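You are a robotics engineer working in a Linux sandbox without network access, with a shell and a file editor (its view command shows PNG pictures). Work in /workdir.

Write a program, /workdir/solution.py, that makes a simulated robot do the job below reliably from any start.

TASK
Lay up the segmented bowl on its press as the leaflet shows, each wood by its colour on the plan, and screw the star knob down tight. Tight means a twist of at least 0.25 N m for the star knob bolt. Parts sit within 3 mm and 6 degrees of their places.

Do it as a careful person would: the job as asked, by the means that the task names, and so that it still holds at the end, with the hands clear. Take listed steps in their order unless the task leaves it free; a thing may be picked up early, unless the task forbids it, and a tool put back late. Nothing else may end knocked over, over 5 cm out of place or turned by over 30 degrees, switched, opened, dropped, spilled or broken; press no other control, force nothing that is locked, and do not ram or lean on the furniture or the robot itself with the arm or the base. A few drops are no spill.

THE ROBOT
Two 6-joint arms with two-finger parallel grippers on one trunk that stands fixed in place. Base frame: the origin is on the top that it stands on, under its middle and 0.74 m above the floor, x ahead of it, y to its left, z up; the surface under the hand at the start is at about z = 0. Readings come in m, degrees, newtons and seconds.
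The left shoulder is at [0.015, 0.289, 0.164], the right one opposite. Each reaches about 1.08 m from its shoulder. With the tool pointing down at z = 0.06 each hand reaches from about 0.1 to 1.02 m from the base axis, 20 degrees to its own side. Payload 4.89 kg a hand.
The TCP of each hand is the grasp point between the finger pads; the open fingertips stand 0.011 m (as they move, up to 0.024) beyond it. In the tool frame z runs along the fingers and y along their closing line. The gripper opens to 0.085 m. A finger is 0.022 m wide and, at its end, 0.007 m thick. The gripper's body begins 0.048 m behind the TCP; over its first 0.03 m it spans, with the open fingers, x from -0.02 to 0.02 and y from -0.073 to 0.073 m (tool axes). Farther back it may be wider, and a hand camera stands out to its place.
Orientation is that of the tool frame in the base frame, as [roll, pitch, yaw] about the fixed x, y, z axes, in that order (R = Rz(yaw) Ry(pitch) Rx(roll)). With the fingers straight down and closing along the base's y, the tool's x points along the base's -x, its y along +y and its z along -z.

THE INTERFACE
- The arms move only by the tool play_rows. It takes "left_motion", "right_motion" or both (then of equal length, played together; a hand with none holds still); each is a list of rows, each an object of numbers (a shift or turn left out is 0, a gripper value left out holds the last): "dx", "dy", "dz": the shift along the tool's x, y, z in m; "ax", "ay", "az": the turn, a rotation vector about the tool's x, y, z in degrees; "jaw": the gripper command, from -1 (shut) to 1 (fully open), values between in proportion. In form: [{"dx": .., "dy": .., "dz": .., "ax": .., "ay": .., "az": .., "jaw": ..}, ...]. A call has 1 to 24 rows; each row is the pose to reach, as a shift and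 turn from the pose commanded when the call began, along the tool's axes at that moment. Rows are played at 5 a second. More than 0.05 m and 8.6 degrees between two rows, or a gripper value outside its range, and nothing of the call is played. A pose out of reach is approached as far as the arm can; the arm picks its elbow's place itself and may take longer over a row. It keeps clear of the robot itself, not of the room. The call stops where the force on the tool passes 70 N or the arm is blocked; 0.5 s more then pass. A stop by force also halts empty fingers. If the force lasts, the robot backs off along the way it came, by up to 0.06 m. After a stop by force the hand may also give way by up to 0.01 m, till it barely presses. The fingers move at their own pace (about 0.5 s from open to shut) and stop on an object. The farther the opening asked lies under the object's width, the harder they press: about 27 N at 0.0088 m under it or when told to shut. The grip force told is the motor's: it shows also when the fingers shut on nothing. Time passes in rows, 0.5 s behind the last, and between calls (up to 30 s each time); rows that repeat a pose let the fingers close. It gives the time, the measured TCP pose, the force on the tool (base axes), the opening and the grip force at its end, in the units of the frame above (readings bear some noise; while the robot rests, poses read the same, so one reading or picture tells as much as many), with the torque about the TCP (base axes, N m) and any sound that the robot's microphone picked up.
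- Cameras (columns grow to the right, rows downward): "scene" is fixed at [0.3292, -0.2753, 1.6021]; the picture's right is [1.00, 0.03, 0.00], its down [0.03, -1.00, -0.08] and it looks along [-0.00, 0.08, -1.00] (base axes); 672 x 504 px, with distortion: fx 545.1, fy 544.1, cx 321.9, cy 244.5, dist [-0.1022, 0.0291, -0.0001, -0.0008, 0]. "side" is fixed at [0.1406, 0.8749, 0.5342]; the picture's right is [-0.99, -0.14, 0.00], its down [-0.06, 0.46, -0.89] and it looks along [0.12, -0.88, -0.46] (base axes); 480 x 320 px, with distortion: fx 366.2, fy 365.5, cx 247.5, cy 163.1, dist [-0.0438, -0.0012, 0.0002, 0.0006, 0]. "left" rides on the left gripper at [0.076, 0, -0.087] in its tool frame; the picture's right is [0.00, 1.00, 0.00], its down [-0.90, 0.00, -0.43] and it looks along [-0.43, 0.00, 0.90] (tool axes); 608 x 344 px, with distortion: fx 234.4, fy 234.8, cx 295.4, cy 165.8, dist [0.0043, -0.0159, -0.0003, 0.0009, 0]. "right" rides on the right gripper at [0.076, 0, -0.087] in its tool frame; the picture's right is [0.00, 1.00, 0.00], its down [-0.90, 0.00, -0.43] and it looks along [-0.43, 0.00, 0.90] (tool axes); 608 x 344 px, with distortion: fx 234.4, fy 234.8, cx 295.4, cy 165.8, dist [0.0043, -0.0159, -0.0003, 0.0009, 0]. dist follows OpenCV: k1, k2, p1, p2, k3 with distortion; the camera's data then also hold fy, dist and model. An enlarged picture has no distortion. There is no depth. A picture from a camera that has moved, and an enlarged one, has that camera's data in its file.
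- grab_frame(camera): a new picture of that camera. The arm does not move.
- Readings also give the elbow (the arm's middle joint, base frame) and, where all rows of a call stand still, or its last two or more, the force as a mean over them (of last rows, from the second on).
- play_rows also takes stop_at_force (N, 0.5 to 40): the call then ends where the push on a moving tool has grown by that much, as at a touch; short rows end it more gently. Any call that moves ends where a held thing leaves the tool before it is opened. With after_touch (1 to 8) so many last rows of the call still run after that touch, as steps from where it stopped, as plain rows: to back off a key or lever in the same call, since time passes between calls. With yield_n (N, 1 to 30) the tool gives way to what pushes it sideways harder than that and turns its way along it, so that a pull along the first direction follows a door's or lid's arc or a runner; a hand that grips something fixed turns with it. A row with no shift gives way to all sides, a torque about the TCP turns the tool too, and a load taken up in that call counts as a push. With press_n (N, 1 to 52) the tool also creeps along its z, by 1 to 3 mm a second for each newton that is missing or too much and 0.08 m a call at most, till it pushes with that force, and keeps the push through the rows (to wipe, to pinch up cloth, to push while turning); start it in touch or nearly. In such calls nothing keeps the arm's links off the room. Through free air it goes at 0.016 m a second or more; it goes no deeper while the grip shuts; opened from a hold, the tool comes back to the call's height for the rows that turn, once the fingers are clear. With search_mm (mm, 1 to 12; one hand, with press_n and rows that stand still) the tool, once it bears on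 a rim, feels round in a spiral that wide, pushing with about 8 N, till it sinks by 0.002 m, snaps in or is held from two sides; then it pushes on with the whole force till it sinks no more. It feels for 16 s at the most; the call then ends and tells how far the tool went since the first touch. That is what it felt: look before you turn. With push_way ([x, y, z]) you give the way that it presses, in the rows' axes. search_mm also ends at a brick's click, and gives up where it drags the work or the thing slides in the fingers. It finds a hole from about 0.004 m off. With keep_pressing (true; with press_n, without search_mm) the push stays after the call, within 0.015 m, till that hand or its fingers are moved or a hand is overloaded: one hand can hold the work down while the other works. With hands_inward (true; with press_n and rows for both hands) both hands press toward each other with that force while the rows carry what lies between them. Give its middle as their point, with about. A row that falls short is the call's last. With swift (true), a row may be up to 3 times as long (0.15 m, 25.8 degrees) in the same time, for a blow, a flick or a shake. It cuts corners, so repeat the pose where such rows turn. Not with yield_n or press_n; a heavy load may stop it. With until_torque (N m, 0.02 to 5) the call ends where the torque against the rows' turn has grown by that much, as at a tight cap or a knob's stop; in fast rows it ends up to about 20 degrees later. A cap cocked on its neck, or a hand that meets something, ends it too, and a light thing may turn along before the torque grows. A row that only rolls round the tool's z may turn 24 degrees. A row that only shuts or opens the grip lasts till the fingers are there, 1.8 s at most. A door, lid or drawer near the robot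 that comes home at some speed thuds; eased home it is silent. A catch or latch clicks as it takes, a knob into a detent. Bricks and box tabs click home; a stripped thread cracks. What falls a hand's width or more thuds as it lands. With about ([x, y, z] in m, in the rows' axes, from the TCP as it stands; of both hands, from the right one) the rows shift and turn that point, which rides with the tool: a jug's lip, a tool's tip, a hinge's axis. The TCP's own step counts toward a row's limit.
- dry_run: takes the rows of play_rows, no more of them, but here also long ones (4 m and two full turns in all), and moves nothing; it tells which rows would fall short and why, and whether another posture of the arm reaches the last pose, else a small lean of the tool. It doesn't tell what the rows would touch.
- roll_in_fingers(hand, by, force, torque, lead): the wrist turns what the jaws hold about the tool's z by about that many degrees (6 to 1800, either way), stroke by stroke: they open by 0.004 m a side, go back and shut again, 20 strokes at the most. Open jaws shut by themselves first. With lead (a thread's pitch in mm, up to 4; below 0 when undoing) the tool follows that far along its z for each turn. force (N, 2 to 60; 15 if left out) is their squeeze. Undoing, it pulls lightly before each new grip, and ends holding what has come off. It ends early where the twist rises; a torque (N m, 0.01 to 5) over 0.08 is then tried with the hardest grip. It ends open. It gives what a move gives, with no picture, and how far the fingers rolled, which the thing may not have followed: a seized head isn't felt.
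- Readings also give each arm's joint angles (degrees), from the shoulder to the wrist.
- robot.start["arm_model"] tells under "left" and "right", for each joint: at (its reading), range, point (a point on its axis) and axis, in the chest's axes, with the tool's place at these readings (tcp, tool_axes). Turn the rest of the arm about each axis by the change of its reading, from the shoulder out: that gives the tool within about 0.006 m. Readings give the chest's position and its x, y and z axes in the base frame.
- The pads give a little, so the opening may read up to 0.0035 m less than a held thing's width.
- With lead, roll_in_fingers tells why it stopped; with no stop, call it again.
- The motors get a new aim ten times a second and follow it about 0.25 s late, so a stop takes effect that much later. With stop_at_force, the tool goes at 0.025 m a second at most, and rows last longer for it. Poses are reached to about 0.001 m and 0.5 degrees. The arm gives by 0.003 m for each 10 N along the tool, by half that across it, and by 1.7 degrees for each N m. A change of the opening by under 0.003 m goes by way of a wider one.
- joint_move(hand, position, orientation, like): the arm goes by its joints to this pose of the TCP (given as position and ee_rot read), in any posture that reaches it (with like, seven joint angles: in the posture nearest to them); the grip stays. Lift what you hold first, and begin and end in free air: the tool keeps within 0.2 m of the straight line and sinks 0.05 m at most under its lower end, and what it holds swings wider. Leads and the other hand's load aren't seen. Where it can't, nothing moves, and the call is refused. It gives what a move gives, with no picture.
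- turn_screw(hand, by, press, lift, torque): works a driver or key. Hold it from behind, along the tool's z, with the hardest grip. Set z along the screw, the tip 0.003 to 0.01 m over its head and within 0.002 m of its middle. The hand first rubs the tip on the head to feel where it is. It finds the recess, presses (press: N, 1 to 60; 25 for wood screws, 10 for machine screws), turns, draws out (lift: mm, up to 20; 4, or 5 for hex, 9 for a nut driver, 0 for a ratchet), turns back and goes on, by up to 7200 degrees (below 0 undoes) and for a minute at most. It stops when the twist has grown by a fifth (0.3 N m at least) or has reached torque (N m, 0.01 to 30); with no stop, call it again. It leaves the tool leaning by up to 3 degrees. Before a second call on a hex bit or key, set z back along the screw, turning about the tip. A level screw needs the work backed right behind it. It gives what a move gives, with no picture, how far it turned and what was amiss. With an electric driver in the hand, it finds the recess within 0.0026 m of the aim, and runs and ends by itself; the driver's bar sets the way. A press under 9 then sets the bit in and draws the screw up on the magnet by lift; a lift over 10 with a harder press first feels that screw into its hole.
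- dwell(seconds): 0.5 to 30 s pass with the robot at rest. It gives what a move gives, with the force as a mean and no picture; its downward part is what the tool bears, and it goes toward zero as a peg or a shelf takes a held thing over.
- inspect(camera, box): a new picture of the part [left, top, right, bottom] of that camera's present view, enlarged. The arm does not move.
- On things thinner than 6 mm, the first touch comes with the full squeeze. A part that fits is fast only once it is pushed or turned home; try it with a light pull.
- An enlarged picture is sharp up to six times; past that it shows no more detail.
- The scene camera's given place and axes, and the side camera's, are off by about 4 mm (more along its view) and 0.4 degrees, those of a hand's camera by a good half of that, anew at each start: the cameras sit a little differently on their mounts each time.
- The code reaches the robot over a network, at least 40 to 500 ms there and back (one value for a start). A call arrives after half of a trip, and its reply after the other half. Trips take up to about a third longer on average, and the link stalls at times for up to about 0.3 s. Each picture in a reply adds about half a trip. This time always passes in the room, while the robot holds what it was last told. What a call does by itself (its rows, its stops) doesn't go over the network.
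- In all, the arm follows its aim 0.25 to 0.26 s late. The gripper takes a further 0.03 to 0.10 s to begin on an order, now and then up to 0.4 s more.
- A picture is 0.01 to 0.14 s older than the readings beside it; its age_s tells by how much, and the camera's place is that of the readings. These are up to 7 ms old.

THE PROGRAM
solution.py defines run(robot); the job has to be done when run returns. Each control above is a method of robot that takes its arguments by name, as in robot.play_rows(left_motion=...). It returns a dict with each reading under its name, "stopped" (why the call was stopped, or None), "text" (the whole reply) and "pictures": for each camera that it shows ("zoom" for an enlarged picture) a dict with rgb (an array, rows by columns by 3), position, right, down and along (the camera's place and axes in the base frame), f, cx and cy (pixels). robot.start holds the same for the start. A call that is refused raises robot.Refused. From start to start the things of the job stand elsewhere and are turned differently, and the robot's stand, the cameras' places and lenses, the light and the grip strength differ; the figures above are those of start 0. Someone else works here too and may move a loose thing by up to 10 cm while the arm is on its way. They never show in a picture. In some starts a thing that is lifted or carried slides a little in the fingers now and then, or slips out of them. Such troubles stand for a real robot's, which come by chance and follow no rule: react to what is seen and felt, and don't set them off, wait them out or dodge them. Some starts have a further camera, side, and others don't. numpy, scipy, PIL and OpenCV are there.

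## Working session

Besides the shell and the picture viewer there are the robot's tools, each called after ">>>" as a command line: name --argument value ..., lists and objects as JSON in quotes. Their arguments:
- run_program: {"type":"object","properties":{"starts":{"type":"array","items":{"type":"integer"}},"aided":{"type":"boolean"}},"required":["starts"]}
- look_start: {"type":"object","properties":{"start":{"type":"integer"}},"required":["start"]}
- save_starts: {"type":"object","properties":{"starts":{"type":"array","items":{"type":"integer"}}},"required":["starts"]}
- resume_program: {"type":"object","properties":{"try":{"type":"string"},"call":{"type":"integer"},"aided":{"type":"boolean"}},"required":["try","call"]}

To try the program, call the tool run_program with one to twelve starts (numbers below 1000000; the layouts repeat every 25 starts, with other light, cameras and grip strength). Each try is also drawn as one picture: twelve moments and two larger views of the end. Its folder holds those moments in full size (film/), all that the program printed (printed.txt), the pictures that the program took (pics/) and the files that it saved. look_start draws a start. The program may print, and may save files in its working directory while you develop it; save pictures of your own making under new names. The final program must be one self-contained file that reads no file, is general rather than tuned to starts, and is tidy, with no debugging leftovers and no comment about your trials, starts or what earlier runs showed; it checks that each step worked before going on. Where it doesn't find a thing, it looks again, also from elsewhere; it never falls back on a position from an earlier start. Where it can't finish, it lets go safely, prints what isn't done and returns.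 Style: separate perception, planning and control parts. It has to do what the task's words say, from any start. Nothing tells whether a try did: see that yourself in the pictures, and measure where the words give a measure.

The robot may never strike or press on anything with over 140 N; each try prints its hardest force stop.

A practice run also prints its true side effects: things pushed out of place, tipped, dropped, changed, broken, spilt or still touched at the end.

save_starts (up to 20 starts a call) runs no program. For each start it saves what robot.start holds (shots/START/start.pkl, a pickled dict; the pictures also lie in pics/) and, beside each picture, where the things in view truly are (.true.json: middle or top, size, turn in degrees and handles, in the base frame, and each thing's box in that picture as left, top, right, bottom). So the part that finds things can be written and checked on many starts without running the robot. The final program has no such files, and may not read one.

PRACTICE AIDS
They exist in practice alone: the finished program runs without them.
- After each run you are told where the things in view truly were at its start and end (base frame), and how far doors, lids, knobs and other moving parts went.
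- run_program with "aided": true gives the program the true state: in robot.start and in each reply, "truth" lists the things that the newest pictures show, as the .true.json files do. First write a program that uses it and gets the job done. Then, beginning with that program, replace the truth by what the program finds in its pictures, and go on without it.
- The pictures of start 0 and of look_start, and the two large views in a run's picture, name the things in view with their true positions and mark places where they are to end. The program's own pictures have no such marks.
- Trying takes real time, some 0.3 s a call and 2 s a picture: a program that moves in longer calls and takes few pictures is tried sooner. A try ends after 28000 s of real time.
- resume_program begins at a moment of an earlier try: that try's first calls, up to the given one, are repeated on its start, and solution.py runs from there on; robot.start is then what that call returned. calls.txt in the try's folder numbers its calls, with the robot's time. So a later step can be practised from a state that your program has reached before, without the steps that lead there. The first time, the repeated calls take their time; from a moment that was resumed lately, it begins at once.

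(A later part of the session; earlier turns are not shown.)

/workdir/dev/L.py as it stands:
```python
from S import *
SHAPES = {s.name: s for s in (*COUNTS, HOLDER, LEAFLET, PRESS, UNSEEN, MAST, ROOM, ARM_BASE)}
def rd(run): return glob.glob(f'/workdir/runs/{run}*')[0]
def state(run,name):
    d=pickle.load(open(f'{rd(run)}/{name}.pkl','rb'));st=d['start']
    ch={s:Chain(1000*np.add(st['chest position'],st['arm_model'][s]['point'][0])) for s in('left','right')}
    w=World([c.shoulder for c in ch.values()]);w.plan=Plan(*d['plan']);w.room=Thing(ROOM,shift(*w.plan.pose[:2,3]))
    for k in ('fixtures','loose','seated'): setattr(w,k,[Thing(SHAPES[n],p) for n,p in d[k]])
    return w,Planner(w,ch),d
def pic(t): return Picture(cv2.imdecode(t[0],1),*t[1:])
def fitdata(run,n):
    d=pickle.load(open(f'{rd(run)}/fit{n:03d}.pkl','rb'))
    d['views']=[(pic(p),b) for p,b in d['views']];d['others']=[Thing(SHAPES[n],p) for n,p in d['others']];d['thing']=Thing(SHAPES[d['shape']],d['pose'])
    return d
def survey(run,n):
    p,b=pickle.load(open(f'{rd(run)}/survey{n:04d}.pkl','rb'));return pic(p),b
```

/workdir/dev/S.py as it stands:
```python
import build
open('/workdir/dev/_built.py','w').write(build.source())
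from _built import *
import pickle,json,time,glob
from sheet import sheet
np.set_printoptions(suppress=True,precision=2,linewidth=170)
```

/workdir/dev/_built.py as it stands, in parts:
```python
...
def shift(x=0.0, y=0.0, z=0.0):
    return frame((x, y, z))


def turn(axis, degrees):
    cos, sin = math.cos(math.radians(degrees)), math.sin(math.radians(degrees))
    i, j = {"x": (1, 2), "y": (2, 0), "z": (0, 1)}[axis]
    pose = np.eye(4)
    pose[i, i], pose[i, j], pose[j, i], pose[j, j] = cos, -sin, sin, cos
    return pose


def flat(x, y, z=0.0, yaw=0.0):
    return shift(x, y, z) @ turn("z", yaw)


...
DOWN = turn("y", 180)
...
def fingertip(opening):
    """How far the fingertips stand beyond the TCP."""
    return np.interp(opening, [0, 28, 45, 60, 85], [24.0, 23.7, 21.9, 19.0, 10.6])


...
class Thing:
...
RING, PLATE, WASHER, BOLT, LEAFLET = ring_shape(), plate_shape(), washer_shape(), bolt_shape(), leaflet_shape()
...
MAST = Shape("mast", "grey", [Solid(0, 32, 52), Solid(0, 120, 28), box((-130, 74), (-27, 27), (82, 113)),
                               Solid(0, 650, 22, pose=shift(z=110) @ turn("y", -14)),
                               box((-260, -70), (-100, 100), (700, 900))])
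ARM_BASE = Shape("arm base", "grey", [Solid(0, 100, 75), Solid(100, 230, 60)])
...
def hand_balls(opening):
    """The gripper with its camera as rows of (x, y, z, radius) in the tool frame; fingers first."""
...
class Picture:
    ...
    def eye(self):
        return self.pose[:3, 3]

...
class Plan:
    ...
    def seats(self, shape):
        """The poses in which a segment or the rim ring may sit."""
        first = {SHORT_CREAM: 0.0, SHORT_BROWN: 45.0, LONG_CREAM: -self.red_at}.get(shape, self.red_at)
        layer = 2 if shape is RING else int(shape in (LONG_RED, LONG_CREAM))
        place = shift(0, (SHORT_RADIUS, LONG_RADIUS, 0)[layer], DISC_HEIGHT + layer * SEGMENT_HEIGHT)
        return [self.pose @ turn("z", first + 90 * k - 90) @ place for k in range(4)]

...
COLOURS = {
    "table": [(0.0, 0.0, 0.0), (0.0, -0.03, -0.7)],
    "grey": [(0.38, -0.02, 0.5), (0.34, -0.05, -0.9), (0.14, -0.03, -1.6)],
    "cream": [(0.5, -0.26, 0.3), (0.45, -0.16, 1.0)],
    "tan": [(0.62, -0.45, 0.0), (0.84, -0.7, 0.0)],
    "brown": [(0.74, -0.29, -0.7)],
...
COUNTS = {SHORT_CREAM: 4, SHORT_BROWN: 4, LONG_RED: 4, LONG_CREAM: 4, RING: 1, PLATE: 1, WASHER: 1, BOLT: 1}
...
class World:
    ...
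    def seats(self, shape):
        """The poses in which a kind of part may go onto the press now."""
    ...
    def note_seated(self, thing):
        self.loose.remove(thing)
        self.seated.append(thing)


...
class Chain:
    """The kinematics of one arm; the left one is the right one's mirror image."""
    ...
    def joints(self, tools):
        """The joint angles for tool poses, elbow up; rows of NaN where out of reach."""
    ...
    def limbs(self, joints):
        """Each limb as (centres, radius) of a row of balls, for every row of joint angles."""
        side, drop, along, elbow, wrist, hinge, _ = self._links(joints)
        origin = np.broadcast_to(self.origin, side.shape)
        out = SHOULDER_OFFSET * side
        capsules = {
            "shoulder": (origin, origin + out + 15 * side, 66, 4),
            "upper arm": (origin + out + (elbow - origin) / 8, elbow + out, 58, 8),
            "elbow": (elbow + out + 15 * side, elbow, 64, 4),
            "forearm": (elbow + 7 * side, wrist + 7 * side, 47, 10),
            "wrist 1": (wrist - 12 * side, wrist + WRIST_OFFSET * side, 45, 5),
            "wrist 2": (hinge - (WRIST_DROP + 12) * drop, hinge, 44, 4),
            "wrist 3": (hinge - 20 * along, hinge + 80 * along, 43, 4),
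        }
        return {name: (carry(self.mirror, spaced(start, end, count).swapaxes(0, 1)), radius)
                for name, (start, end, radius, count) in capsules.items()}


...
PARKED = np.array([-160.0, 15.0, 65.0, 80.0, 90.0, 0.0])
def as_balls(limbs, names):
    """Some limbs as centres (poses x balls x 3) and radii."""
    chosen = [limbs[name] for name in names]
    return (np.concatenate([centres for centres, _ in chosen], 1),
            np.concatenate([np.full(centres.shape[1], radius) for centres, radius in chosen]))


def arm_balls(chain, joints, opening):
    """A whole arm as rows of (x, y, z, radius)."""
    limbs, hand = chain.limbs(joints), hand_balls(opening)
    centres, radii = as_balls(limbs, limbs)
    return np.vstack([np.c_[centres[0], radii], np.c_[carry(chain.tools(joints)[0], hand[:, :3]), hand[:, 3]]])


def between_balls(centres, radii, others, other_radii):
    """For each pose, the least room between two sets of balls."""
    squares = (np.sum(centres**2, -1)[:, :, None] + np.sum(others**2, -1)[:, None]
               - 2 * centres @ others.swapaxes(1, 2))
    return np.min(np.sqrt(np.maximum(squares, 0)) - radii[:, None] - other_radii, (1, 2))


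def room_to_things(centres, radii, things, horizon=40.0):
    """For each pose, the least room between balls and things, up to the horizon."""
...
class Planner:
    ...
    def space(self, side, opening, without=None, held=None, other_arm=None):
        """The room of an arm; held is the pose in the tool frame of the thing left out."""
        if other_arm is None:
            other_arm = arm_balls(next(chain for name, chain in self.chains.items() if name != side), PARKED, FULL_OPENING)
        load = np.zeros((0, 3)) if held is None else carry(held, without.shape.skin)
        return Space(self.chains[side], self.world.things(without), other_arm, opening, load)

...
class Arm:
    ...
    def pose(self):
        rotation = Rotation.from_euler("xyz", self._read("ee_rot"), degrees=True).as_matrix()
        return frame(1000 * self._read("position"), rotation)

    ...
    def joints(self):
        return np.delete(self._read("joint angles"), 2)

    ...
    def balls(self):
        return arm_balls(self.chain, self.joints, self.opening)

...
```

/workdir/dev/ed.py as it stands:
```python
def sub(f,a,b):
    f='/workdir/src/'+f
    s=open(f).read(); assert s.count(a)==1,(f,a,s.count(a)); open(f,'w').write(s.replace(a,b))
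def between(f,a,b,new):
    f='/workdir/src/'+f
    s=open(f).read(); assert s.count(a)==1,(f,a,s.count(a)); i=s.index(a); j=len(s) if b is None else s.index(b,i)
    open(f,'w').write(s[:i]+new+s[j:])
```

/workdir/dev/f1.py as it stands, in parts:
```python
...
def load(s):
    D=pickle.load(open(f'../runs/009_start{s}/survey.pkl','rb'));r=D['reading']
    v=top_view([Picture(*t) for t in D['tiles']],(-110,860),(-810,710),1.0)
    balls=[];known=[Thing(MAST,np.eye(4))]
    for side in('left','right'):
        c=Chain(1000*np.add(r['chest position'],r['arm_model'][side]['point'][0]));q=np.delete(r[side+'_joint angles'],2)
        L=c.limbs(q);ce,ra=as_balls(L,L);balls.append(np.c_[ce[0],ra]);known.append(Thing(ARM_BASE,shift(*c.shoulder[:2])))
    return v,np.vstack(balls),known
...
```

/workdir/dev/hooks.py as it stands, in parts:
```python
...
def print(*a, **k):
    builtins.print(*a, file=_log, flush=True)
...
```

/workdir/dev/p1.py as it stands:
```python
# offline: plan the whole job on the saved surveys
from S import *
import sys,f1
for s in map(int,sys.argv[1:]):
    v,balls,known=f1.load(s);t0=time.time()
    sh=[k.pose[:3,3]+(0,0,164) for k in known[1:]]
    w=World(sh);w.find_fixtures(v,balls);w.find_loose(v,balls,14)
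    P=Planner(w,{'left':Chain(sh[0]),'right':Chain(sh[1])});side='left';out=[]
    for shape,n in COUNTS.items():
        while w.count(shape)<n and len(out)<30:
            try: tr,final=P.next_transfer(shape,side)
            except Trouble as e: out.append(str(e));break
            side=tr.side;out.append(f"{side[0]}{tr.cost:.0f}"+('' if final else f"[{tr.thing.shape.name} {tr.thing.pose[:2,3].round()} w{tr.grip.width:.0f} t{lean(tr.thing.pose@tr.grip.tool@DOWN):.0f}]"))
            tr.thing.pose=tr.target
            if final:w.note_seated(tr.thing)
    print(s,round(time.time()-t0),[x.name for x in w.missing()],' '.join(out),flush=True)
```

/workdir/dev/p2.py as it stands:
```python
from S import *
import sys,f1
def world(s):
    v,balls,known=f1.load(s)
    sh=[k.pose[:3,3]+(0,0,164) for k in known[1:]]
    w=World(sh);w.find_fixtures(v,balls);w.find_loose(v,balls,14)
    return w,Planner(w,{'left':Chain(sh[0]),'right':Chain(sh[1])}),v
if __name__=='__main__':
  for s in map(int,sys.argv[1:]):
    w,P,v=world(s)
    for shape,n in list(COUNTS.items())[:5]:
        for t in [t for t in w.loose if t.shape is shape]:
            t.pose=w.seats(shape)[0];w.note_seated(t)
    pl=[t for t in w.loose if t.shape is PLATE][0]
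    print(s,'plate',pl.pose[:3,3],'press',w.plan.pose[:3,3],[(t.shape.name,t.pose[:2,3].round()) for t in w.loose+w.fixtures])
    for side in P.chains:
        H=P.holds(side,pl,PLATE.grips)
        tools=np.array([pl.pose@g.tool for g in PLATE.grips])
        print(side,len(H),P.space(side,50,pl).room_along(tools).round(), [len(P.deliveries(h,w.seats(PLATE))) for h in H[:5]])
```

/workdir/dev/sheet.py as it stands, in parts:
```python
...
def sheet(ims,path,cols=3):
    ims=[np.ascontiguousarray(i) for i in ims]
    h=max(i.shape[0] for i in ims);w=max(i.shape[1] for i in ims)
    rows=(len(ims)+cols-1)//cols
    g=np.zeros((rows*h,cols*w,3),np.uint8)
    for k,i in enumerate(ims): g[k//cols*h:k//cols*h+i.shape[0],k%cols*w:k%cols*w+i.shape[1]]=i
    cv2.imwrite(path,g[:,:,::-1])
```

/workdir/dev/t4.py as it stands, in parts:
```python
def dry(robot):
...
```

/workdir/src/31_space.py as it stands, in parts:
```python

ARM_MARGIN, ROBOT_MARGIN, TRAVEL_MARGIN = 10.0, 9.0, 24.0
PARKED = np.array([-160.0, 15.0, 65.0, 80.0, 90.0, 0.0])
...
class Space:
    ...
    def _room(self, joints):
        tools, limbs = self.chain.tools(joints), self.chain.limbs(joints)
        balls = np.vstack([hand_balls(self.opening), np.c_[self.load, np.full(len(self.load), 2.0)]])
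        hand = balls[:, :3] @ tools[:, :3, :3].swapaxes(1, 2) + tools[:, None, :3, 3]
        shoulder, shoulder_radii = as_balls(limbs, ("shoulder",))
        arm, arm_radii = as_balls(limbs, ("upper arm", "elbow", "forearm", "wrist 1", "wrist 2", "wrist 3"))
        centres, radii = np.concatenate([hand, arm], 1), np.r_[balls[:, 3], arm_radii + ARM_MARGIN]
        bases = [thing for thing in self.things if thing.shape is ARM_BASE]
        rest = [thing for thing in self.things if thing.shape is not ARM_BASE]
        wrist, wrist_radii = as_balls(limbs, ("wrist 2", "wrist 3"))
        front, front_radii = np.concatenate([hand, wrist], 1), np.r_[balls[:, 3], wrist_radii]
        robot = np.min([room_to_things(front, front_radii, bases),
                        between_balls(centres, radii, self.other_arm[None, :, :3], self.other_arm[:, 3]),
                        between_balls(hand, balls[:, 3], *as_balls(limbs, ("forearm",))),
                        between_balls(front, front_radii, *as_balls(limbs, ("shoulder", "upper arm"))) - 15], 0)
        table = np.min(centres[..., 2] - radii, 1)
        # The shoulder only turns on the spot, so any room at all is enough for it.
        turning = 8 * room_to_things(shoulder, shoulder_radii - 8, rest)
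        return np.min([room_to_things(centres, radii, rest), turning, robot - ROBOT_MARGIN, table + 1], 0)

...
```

```bash
cd /workdir/dev; cat > q5.py <<'E'
from L import *
import re
D=pickle.load(open(rd('017_start3')+'/dry.pkl','rb'))
ch={'left':Chain(np.array([60,420,164.])),'right':Chain(np.array([60,-420,164.]))}
rows=[]
for side,centre,tool,room,text in D:
    if 'joint' in text or 'REFUS' in text: continue
    T=np.array([tool@shift(z=-b) for b in (0,20,45,70)]);J=ch[side].joints(T);L=ch[side].limbs(J);hb=hand_balls(40)
    hand=hb[:,:3]@T[:,:3,:3].swapaxes(1,2)+T[:,None,:3,3]
    wr,wrr=as_balls(L,('wrist 1','wrist 2','wrist 3'))
    o='left' if side=='right' else 'right';ob=arm_balls(ch[o],PARKED,85)
    mast=[Thing(MAST,np.eye(4))];bases=[Thing(ARM_BASE,shift(60,y)) for y in(420,-420)]
    f=slice(0,-5);b=slice(-5,None)
    d=[room_to_things(hand[:,f],hb[f,3],mast,99).min(),room_to_things(hand[:,b],hb[b,3],mast,99).min(),room_to_things(wr,wrr,mast,99).min(),
       room_to_things(hand[:,f],hb[f,3],bases,99).min(),room_to_things(hand[:,b],hb[b,3],bases,99).min(),room_to_things(wr,wrr,bases,99).min(),
       between_balls(np.concatenate([hand,wr],1),np.r_[hb[:,3],wrr],ob[None,:,:3],ob[:,3]).min(),
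       between_balls(np.concatenate([hand,wr[:,5:]],1),np.r_[hb[:,3],wrr[5:]],*as_balls(L,('shoulder','upper arm'))).min(), between_balls(hand,hb[:,3],*as_balls(L,('forearm',))).min()]
    m=re.search(r'\(row \d+: ([^;]*); short by ([\d.]+)',text)
    rows.append((side,centre,np.array(d),m and (m[1][-16:],float(m[2])),tool[:3,3],J[0]))
print('mast:fing,body,wrist base:fing,body,wrist other self forearm')
for c in ((60,420),(0,0),(60,-420)):
  for side in ('right','left'):
    R=[r for r in rows if r[1]==c and r[0]==side]
    if not R: continue
    ok=np.array([r[2] for r in R if not r[3]]);print(c,side,'ok',len(ok),'least',np.sort(ok,0)[[0,2,5]].round().tolist())
    for r in R:
        if r[3]: print('   ',r[2].round(),r[3],r[4].round())
E
python q5.py
```

```text
mast:fing,body,wrist base:fing,body,wrist other self forearm
(60, 420) right ok 65 least [[97.0, 89.0, 37.0, 17.0, 9.0, 15.0, 9.0, 241.0, 68.0], [99.0, 99.0, 53.0, 22.0, 18.0, 29.0, 13.0, 265.0, 70.0], [99.0, 99.0, 60.0, 26.0, 25.0, 39.0, 18.0, 276.0, 76.0]]
    [ 99.  99.  99.   7.  33.  49.  10. 278. 112.] ('et the other arm', 0.025) [195. 388.  22.]
    [ 99.  99.  51.   5.  46.  62.  24. 282.  75.] ("the robot's body", 0.009) [ 96. 294.  60.]
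    [ 99.  99.  99.   2.  29.  55.  30. 279. 143.] ("the robot's body", 0.048) [ 38. 290.  22.]
    [ 99.  99.  99.   1.  26.  67.   4. 282. 137.] ("the robot's body", 0.055) [178. 426.  22.]
    [ 99.  99.  99.   4.  31.  46.  21. 279. 127.] ("the robot's body", 0.037) [ 71. 284.  22.]
    [ 99.  99.  75.  18.  12.  47.   6. 282. 108.] ("the robot's body", 0.038) [ 46. 312.  60.]
    [ 99.  99.  99.  11.  26.  52.  29. 280. 127.] ("the robot's body", 0.049) [ 99. 305.  22.]
    [ 99.  99.  99.  12.  53.  79.  41. 277. 141.] ("the robot's body", 0.017) [ 48. 295.  60.]
    [ 99.  99.  99.   9.  38.  80.  43. 279. 142.] ("the robot's body", 0.048) [122. 323.  22.]
    [ 99.  99.  81.   6.  34.  53.  27. 281.  70.] ("the robot's body", 0.047) [104. 278.  22.]
    [ 99.  99.  99.  12.  20.  82.  16. 279. 143.] ("the robot's body", 0.047) [111. 313.  22.]
    [ 99.  99.  99.  43.  41.  39.  38. 278.  91.] ('et the other arm', 0.127) [  9. 217.  22.]
    [ 99.  99.  99.  13.  44.  77.  20. 279. 142.] ("the robot's body", 0.032) [178. 483.  22.]
    [ 99.  99.  99.  53.  37.  42.   9. 279. 105.] ('et the other arm', 0.059) [239. 487.  60.]
    [ 99.  99.  99.  13.  32.  56.  28. 279. 127.] ("the robot's body", 0.033) [123. 302.  22.]
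    [ 99.  99.  99.   3.  38.  43.   9. 278. 126.] ('et the other arm', 0.068) [125. 296.  60.]
    [ 99.  99.  69.   0.  36.  70.  30. 273. 133.] ("the robot's body", 0.042) [ 26. 318.  60.]
    [ 99.  99.  99.   5.  30.  38.  14. 279. 110.] ('et the other arm', 0.067) [ 76. 279.  22.]
    [ 99.  99.  99.  11.  37.  46.  20. 278. 110.] ("the robot's body", 0.018) [208. 396.  22.]
    [ 99.  99.  99.   0.  28.  36.   9. 279. 110.] ('et the other arm', 0.013) [ 54. 281.  22.]
    [ 99.  99.  99.  19.  49.  81.   0. 281. 140.] ("the robot's body", 0.028) [192. 468.  22.]
    [ 99.  99.  99.  -1.  21.  31.   3. 284.  84.] ('et the other arm', 0.017) [197. 353.  22.]
    [ 99.  99.  99.  15.  42.  39.   4. 278.  95.] ('et the other arm', 0.009) [201. 442.  60.]
(0, 0) right ok 86 least [[-11.0, -10.0, 1.0, 91.0, 99.0, 24.0, 93.0, 29.0, 51.0], [-10.0, -6.0, 12.0, 99.0, 99.0, 30.0, 111.0, 33.0, 70.0], [-6.0, 0.0, 24.0, 99.0, 99.0, 51.0, 127.0, 45.0, 82.0]]
    [  0.  13.  25.  99.  99.  99. 392.  98. 110.] ("the robot's body", 0.012) [  8. -86.  22.]
(0, 0) left ok 84 least [[-11.0, -9.0, 3.0, 99.0, 74.0, 23.0, 62.0, 28.0, 44.0], [-7.0, -6.0, 8.0, 99.0, 99.0, 44.0, 106.0, 49.0, 45.0], [-7.0, 1.0, 16.0, 99.0, 99.0, 59.0, 126.0, 57.0, 72.0]]
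    [ -2.  12.  29.  99.  99.  99. 159. 259.  86.] ("the robot's body", 0.022) [ 80. -30.  22.]
    [ 33.  39.  12.  99.  99.  99. 413. 120.  47.] ("the robot's body", 0.081) [ 29. 157.  22.]
    [ -6.  -8.  18.  99.  99.  99. 267. 215.  90.] ("the robot's body", 0.005) [68. 74. 60.]
    [ 10.  -5.  24.  99.  99.  99. 378. 124.  91.] ("the robot's body", 0.027) [ 77. 101.  60.]
    [ 31. -10.   0.  99.  99.  99. 208. 208. 105.] ("the robot's body", 0.029) [  75. -113.   60.]
    [-10.  16.  27.  99.  99.  99. 382. 105.  69.] ("the robot's body", 0.125) [36. 78. 22.]
    [ 44.  84.   3.  99.  99.  99. 142. 266.  71.] ("the robot's body", 0.098) [  49. -139.   22.]
    [ -1.  17.  61.  99.  99.  99. 376. 101. 127.] ("the robot's body", 0.007) [24. 78. 60.]
    [ 80.  99.  11.  99.  99.  99. 114. 269.  69.] ("the robot's body", 0.096) [  73. -177.   22.]
    [ 40.  37.   3.  99.  99.  99. 410. 122.  44.] ("the robot's body", 0.052) [ 56. 153.  60.]
(60, -420) right ok 89 least [[3.0, -7.0, 29.0, 45.0, 36.0, 16.0, 354.0, 15.0, 45.0], [34.0, 5.0, 43.0, 60.0, 52.0, 20.0, 358.0, 23.0, 60.0], [47.0, 20.0, 61.0, 85.0, 59.0, 23.0, 366.0, 27.0, 70.0]]
    [ 99.  99.  99.  95.  99.  16. 575.  26.  91.] ("the robot's body", 0.004) [ 252. -290.   60.]
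    [ 99.  99.  99.  99.  99.  19. 660.  27. 110.] ("the robot's body", 0.003) [ 307. -370.   22.]
    [ 99.  99.  99.  99.  99.  17. 502.  28. 122.] ("the robot's body", 0.003) [ 144. -194.   22.]
    [ 97.  40.  99.  99.  99.  15. 422.  23. 110.] ("the robot's body", 0.007) [  38. -173.   22.]
    [ 99.  99.  99.  73.  98.  26. 766.  21. 110.] ("the robot's body", 0.075) [ 217. -544.   60.]
    [ 99.  99.  99.  66.  99.  46. 776.  16. 114.] ("the robot's body", 0.019) [ 241. -477.   60.]
    [ 61.  79.  99.  99.  99.  14. 454.  23. 137.] ("the robot's body", 0.01) [  52. -135.   22.]
    [ 99.  99.  99.  69.  99.  16. 533.  23.  90.] ("the robot's body", 0.01) [ 172. -255.   60.]
    [ 99.  99.  99.  91.  99.  28. 850.  39. 128.] ("the robot's body", 0.196) [ 245. -564.   22.]
    [ 99.  74.  99.  99.  99.  18. 457.  26. 110.] ("the robot's body", 0.005) [ 155. -187.   22.]
    [ 99.  99.  99.  99.  99.  20. 742.  25. 139.] ("the robot's body", 0.006) [ 364. -383.   22.]
    [ 99.  99.  99.  73.  68.  15. 588.  27. 104.] ("the robot's body", 0.004) [ 181. -295.   22.]
    [ 99.  99.  99.  99.  99.  13. 507.  25. 123.] ("the robot's body", 0.007) [ 174. -205.   22.]
    [ 99.  99.  99.  73.  99.  27. 777.  28. 110.] ("the robot's body", 0.107) [ 216. -555.   60.]
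(60, -420) left ok 59 least [[99.0, 71.0, 39.0, 17.0, 4.0, -2.0, 5.0, 227.0, 44.0], [99.0, 99.0, 44.0, 21.0, 8.0, 19.0, 9.0, 268.0, 70.0], [99.0, 99.0, 77.0, 27.0, 14.0, 34.0, 12.0, 273.0, 84.0]]
    [ 99.  99.  99.  13.  39.  65.  39. 279. 143.] ("the robot's body", 0.035) [  17. -284.   22.]
    [ 99.  99.  99.  18.  35.  39.  14. 278. 110.] ('et the other arm', 0.004) [ 200. -392.   60.]
    [ 99.  99.  99.   2.  27.  35.  12. 279. 110.] ('et the other arm', 0.005) [ 122. -296.   22.]
    [ 99.  99.  99.   5.  32.  58.  32. 286. 118.] ("the robot's body", 0.042) [ 193. -398.   22.]
    [ 99.  99.  99.  77.  14.  73.   9. 279. 110.] ('et the other arm', 0.016) [ 215. -335.   60.]
    [ 99.  99.  99.  47.  54.  50.  43. 278.  92.] ('et the other arm', 0.13) [ -11. -221.   22.]
    [ 99.  99.  99.   9.   8.  21.   8. 279. 110.] ("the robot's body", 0.014) [  40. -298.   22.]
    [ 99.  99.  99.   5.  33.  42.  15. 278. 110.] ('et the other arm', 0.009) [ 200. -382.   22.]
    [ 99.  99.  99.  10.  39.  50.  22. 281. 113.] ("the robot's body", 0.022) [ 213. -413.   22.]
    [ 99.  99.  99.   6.  40.  81.  34. 279. 142.] ("the robot's body", 0.028) [ 171. -411.   60.]
    [ 99.  99.  99.   9.  31.  40.  18. 279. 110.] ("the robot's body", 0.03) [ 176. -336.   22.]
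    [ 99.  99.  99.   0.  29.  26.  -1. 279. 110.] ('et the other arm', 0.005) [  53. -291.   60.]
    [ 99.  99.  99.  76.   9.  70.   3. 279. 110.] ('et the other arm', 0.004) [ 143. -268.   60.]
    [ 99.  99.  76.  12.  13.  46.  14. 282. 107.] ("the robot's body", 0.062) [  64. -311.   22.]
    [ 99.  99.  99.  75.   0.  68.   0. 279. 110.] ('et the other arm', 0.008) [ 219. -356.   22.]
    [ 99.  99.  99.  60.   7.  12.  17. 278.  83.] ('et the other arm', 0.049) [ 108. -200.   22.]
    [ 99.  99.  99.   0.  26.  42.  20. 281. 114.] ("the robot's body", 0.038) [ 146. -343.   60.]
    [ 99.  99.  99.  66.   4.  23.  -1. 278.  73.] ('et the other arm', 0.012) [ 192. -234.   60.]
    [ 99.  99.  11.  99.  94.  99.  99. 273.  91.] ("the robot's body", 0.071) [ -10. -213.   22.]
    [ 99.  99.  98.  19.  60.  87.  48. 278. 120.] ("the robot's body", 0.014) [ 165. -339.   60.]
    [ 99.  99.  99.  10.  43.  46.  14. 285. 102.] ('et the other arm', 0.047) [ 205. -385.   60.]
    [ 99.  99.  99.  24.  47.  66.  45. 279. 127.] ("the robot's body", 0.015) [  87. -275.   22.]
    [ 99.  99.  99.  74.   5.  71.   8. 279. 110.] ('et the other arm', 0.033) [ 222. -355.   22.]
    [ 99.  99.  99.   9.  33.  42.  19. 279. 110.] ('et the other arm', 0.004) [ 189. -354.   22.]
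    [ 99.  99.  14.  19.  49.  94.  43. 265. 110.] ("the robot's body", 0.018) [  70. -302.   60.]
    [ 99.  99.  99.   5.  13.  48.   9. 278. 123.] ("the robot's body", 0.031) [ 167. -363.   22.]
    [ 99.  99.  99.   0.  23.  32.   9. 279. 110.] ('et the other arm', 0.018) [ 179. -356.   22.]
    [ 99.  99.  99.  15.  33.  42.  24. 279. 109.] ("the robot's body", 0.03) [ 179. -336.   22.]
    [ 99.  99.  99.  -2.  24.  32.   7. 279. 110.] ('et the other arm', 0.01) [ 152. -321.   22.]
```

```bash
cd /workdir/dev; python - <<'E'
from ed import *
sub('31_space.py','ARM_MARGIN, ROBOT_MARGIN, TRAVEL_MARGIN = 10.0, 9.0, 24.0','ARM_MARGIN, TRAVEL_MARGIN = 13.0, 24.0\n# the robot itself keeps this far from the other arm, from the bases and from its own upper arm\nKEEP_OUT = np.array([12.0, 22.0, 28.0])')
between('31_space.py','        robot = np.min([room_to','        table = np','''        robot = np.c_[np.minimum(between_balls(centres, radii, self.other_arm[None, :, :3], self.other_arm[:, 3]),
                                 between_balls(hand, balls[:, 3], *as_balls(limbs, ("forearm",)))),
                      room_to_things(front, front_radii, bases, 70.0),
                      between_balls(front, front_radii, *as_balls(limbs, ("shoulder", "upper arm")))]
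''')
sub('31_space.py','turning, robot - ROBOT_MARGIN, table + 1]','turning, 2 * (robot - KEEP_OUT).min(1), table + 1]')
E
(python p1.py 3 7 5 19 15 4 > o1.txt &  python p1.py 0 2 9 10 11 12 > o2.txt; wait); cat o1.txt o2.txt; python - <<'E'
from L import *
V=pickle.load(open(rd('017_start1')+'/views.pkl','rb'))
ims=[cv2.resize(pic(p).rgb,(400,226),interpolation=cv2.INTER_AREA) for n,_,p,b in V];print(len(V))
f=sorted(glob.glob(rd('017_start1')+'/survey*.jpg'))[-1];print(f)
sheet(ims,'b.png',4)
cv2.imwrite('a.png',cv2.imread(f)[200:1000,150:850])
E
```

```text
3 34 [] l3 l4 l4 r4 r4 r4 r4 r4 r4 r5 r6 r4 r4 r4 r4 r5 r6 r4 r6 r5
7 31 [] l4 l4 r4 r5 r4 r4 r4 r6 r4 r4 r4 l4 l4 l4 l4 l4 l6 l6 l6 l6
5 37 [] l4 l4 r4 r5[short cream segment [94. 30.] w28 t30] r4 r4 r4 r4 r4 r3 r4 r4 l4 l4 l4 l4 l4 l6 l4 l6 r9[star knob bolt [ 275. -243.] w10 t9] r8
19 32 [] l3 l3 r5 r4[short cream segment [110. 288.] w28 t15] r4 r4 r4 r4 l5 l3 l3 l4 l4 l4 l4 l4 l4 l6 l4 l6 r8
0 41 [] l3 l4 l4 r4[short cream segment [ 99. 279.] w28 t15] r4 r4 r4 r4 r4 r4 r4 r4 r4 r4 r4 r4 r5 r6 r4 r6 r5
2 36 [] l4 l4 l4 r4 r4 r4 r4 r6[short brown segment [193. 379.] w59 t15] r5 r3 r4 r4 r5 r4 r4 r4 r5 r6 r4 r6 r7
9 34 [] l3 l3 l4 r4 r4 r4 r6 r6 r3 r4 r4 l4 l4 l4 l6 l4 l6 l3 l6 r9[star knob bolt [ 280. -144.] w10 t5] r6
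10 30 [] l4 l4 l4 r5 r4 r4 r4 r5 r3 r4 r4 r5 r4 r4 r4 l4 l6 l3 l6 l7
11 36 [] l4 l4 r3 l5[short cream segment [264. 529.] w28 t15] r5 r4 r4 r4 r6[short brown segment [186. 402.] w59 t15] r4 r3 r4 r4 l4 l3 l4 l4 l4 l6 l3 l6 l5
12 31 [] l3 l4 r4 r4 r4 r4 r4 r5 r4 r4 r4 r8 r4 r4 r4 l4 l6 r2 r6 l7
16
/workdir/runs/017_start1/survey0234.jpgTraceback (most recent call last):
  File "/workdir/dev/_built.py", line 1248, in <genexpr>
    detours = [option for option in (self.aside(thing, True) for thing in things) if option is not None]
                                     ~~~~~~~~~~^^^^^^^^^^^^^
  File "/workdir/dev/_built.py", line 1226, in aside
    if not needed or self._cost_from(option) < EASY:
                     ~~~~~~~~~~~~~~~^^^^^^^^
  File "/workdir/dev/_built.py", line 1215, in _cost_from
    onward = self.onto_press([thing], option.side)
  File "/workdir/dev/_built.py", line 1189, in onto_press
    options += self.deliveries(hold, self.world.seats(thing.shape))
                                     ~~~~~~~~~~~~~~~~^^^^^^^^^^^^^
  File "/workdir/dev/_built.py", line 864, in seats
    x, y, z = (self.plan.seats(RING)[0] if below is RING else self.on_press(below).pose)[:3, 3]
                                                              ~~~~~~~~~~~~~^^^^^^^
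  File "/workdir/dev/_built.py", line 831, in on_press
    return next(thing for thing in self.seated if thing.shape is shape)
StopIteration

The above exception was the direct cause of the following exception:

Traceback (most recent call last):
  File "/workdir/dev/p1.py", line 11, in <module>
    try: tr,final=P.next_transfer(shape,side)
                  ~~~~~~~~~~~~~~~^^^^^^^^^^^^
  File "/workdir/dev/_built.py", line 1248, in next_transfer
    detours = [option for option in (self.aside(thing, True) for thing in things) if option is not None]
                                    ^^^^^^^^^^^^^^^^^^^^^^^^^^^^^^^^^^^^^^^^^^^^^
RuntimeError: generator raised StopIteration
```

View /workdir/dev/a.png

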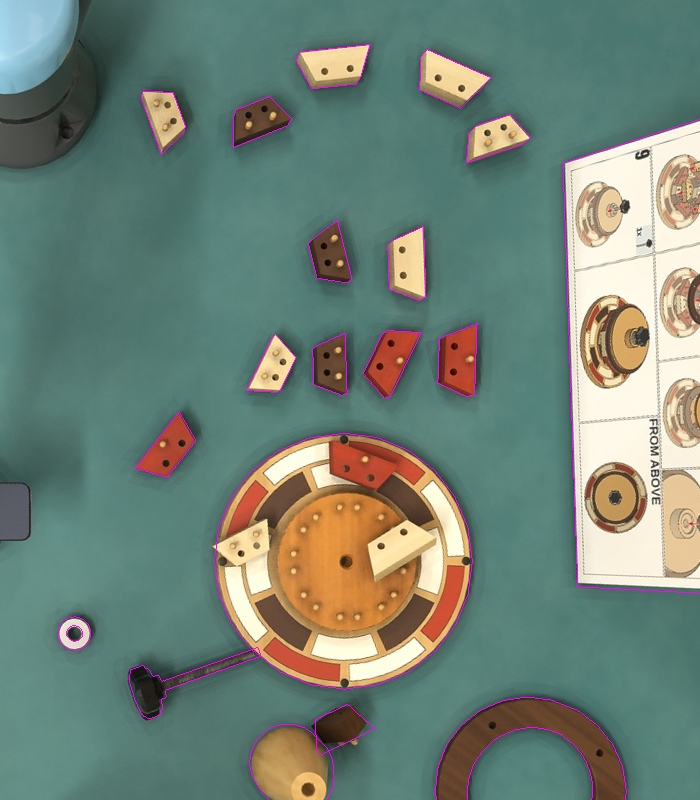

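View /workdir/dev/b.png

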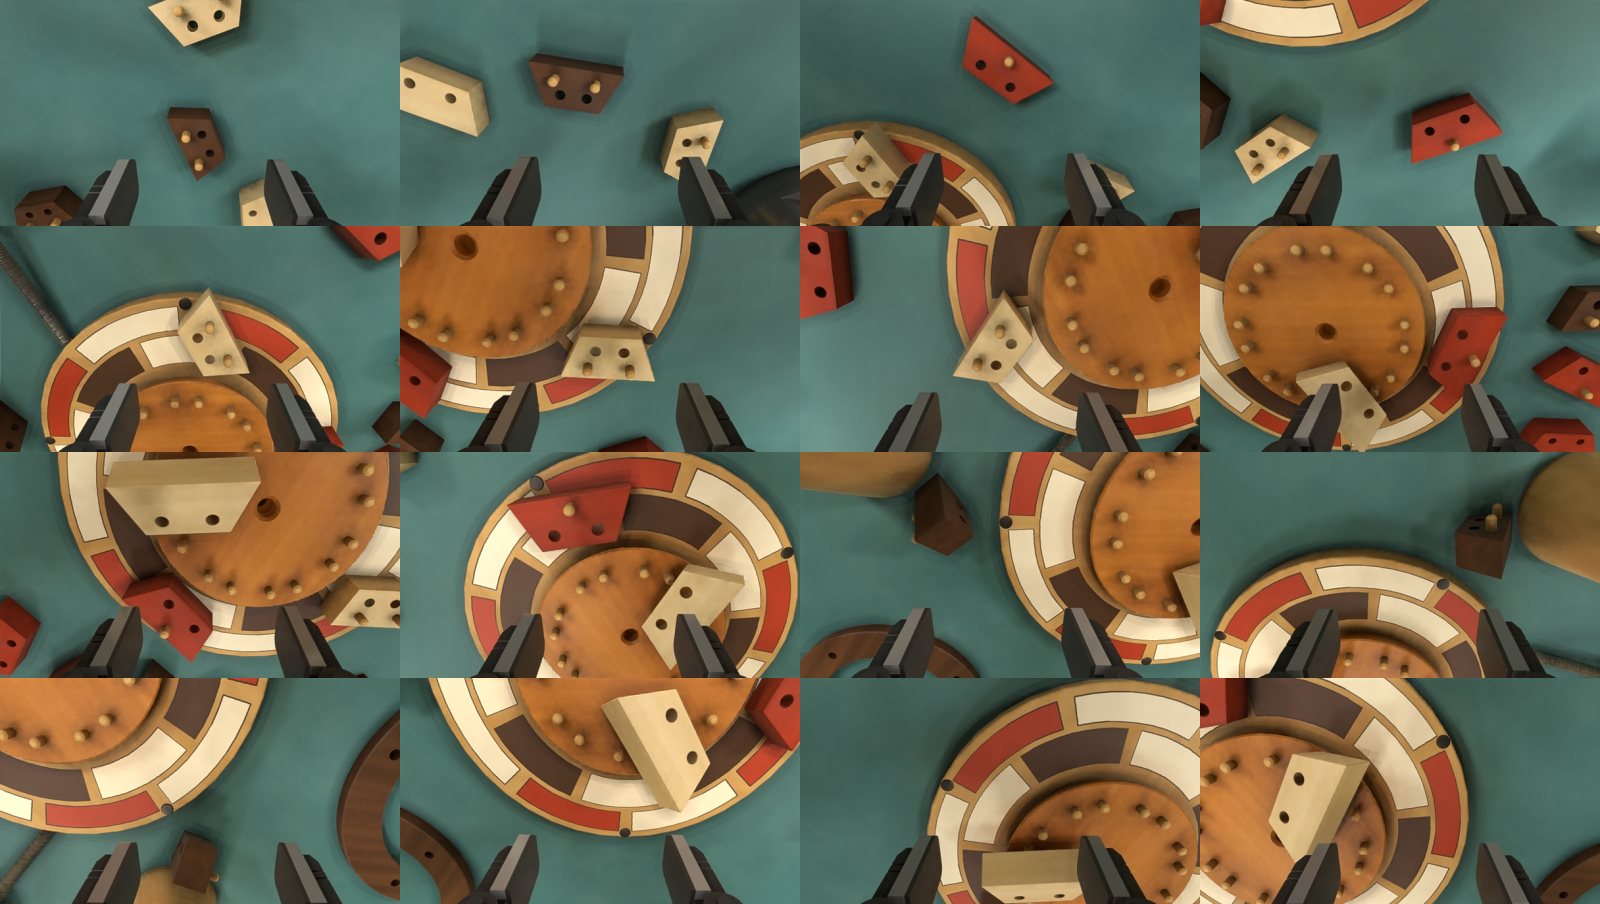

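```bash
cd /workdir/dev; grep survey ../runs/017_start1/log.txt ../runs/016*/log.txt | grep -v "missing \[\] low \[\]" | cut -c1-220 | sort -u -k5 | head; cat > q6.py <<'E'
from L import *
PAL=dict(table=(0,90,90),grey=(150,150,150),cream=(255,255,200),tan=(230,160,60),brown=(90,50,20),red=(255,0,0))
def tints(p):
    logs=np.log(p.smooth+4);return np.dstack([logs[...,0]-logs[...,1],logs[...,2]-logs[...,1],logs[...,1]])
def label(p,t):
    T=tints(p)-t;w=np.array([1,1,.15],np.float32)
    n=np.argmin([np.min([np.sum(((T-np.float32(c))*w)**2,-1) for c in tones],0) for tones in COLOURS.values()],0)
    return np.array([PAL[k] for k in COLOURS],np.uint8)[n]
ims=[]
def add(p,ref):
    t=np.median(tints(ref).reshape(-1,3),0);print(t)
    for i in (p.rgb,label(p,t)): ims.append(cv2.resize(i,(300,170),interpolation=cv2.INTER_AREA))
V=pickle.load(open(rd('017_start1')+'/views.pkl','rb'))
for k in (5,8,9,11,13,15): add(pic(V[k][2]),pic(V[0][2]))
f=lambda r,n:fitdata(r,n)['views'][0][0]
for n in (123,138,144,133,60,90): add(f('016_start7',n),f('016_start7',138))
for n in (109,112,40,70,85,100): add(f('016_start0',n),f('016_start0',109))
sheet(ims,'a.png',6)
E
python q6.py | uniq
```

```text
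../runs/017_start1/log.txt:   survey 234 missing ['short cream segment', 'long red segment', 'long cream segment'] low []
../runs/016_start5/log.txt:   survey 536 missing ['washer'] low [('star knob bolt', 0.53)]
../runs/016_start5/log.txt:   survey 473 missing ['washer'] low [('star knob bolt', 0.54)]
../runs/016_start5/log.txt:   survey 15 missing [] low [('star knob bolt', 0.54)]
../runs/016_start5/log.txt:   survey 44 missing [] low [('star knob bolt', 0.55)]
[-0.37 -0.08  4.78]
[-0.4  -0.1   3.98]
[-0.39 -0.05  4.39]
```

View /workdir/dev/a.png

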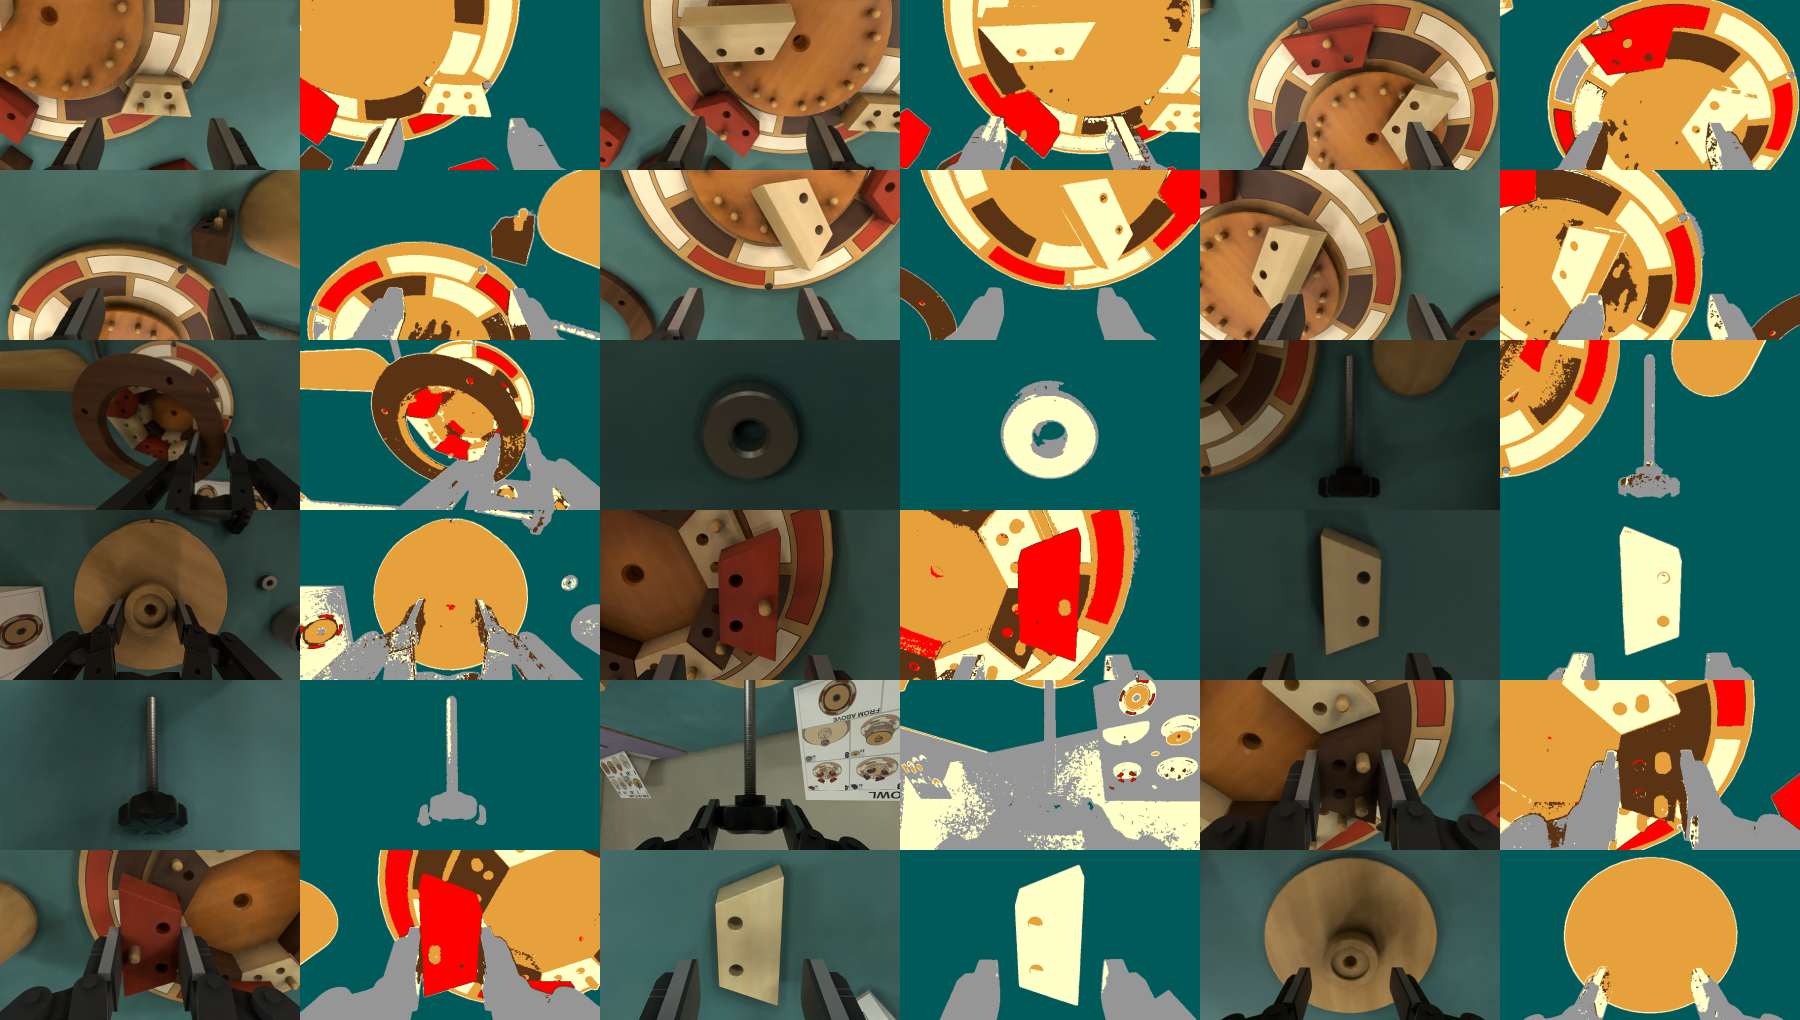

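```bash
cd /workdir/dev; cat > q7.py <<'E'
from p2 import *
w,P,v=world(15)
for shape,n in list(COUNTS.items())[:6]:
    for t in [t for t in w.loose if t.shape is shape]:
        t.pose=w.seats(shape)[0];w.note_seated(t)
wa=[t for t in w.loose if t.shape is WASHER][0]
for side in('right','left'):
  ch=P.chains[side];sp=P.space(side,41,wa);out=[]
  for yaw in range(0,360,10):
    for tilt in (-60,-45,-30,-15,0,15,30,45,60):
        tool=wa.pose@flat(0,0,6.35+abs(tilt)/20,yaw)@turn('y',tilt)@DOWN@shift(z=-2-fingertip(32))
        T=np.array([tool@shift(z=-b) for b in(0,30,70)]);J=ch.joints(T)
        if np.isnan(J).any():continue
        L=ch.limbs(J);hb=hand_balls(41);hand=hb[:,:3]@T[:,:3,:3].swapaxes(1,2)+T[:,None,:3,3];wr,wrr=as_balls(L,('wrist 2','wrist 3'));fr=np.concatenate([hand,wr],1);frr=np.r_[hb[:,3],wrr]
        out.append((sp.room(J).min(),yaw,tilt,room_to_things(fr,frr,w.robot[1:],99).min(),between_balls(fr,frr,*as_balls(L,('shoulder','upper arm'))).min(),between_balls(fr,frr,sp.other_arm[None,:,:3],sp.other_arm[:,3]).min(),*J[0]))
  print(side);print(np.array(sorted(out,reverse=True)[:10]).round())
E
python q7.py; python - <<'E'
import json,glob
for s in range(20):
    T=json.load(open(f'/workdir/shots/{s}/pics/000_scene.true.json'))['things']
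    print(s,[(t['name'][:12],[round(x*1000) for x in t['centre'][:2]]) for t in T if 'segment' not in t['name'] and ('washer' in t['name'] or 'holder' in t['name'] or 'plate' in t['name'])])
E
```

```text
right
[[  7. 150. -30.  61.  60. 817. -61. -15. 153. 110. 102. 158.]
 [  7. 140. -30.  56.  53. 830. -66. -16. 153. 108. 100. 163.]
 [  7.  20.  30.  48.  44. 725. -39. -18. 157. 120. 113. -49.]
 [  7. 190. -30.  51.  54. 746. -43. -16. 155. 117. 111. 138.]
 [  7. 180. -30.  55.  62. 766. -47. -15. 154. 115. 109. 143.]
 [  7. 170. -30.  59.  67. 785. -51. -15. 153. 113. 107. 149.]
 [  7.   0.  30.  51.  40. 766. -47. -15. 154. 115. 109. -37.]
 [  7. 200. -30.  48.  44. 725. -39. -18. 157. 120. 113. 131.]
 [  7. 350.  30.  50.  35. 785. -51. -15. 153. 113. 107. -31.]
 [  7.  10.  30.  51.  45. 746. -43. -16. 155. 117. 111. -42.]]
left
[[  7. 230. -30.  28. 280.  36.  66.  61.  51. 123.  62. -68.]
 [  7. 210. -30.  43. 278.  38.  65.  68.  34. 101.  60. -91.]
 [  7. 220. -30.  35. 279.  37.  65.  64.  44. 113.  60. -79.]
 [  5.  40.  45.  43. 279.  35.  61.  64.  50. 120.  45.  98.]
 [  5. 220. -45.  43. 279.  71.  61.  64.  50. 120.  45. -82.]
 [  5. 210. -45.  47. 278.  72.  61.  69.  37. 102.  45. -97.]
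 [  5.  30.  45.  47. 278.  36.  61.  69.  37. 102.  45.  83.]
 [  4.  30.  60.  49. 278.  74.  59.  72.  38.  97.  31.  75.]
 [  1. 230. -45.  36. 281.  68.  62.  61.  59. 135.  47. -68.]
 [  1.  50.  45.  36. 281.  34.  62.  61.  59. 135.  47. 112.]]
0 []
1 []
2 []
3 []
4 []
5 []
6 []
7 []
8 []
9 []
10 []
11 []
12 []
13 []
14 []
15 []
16 []
17 []
18 []
19 []
```

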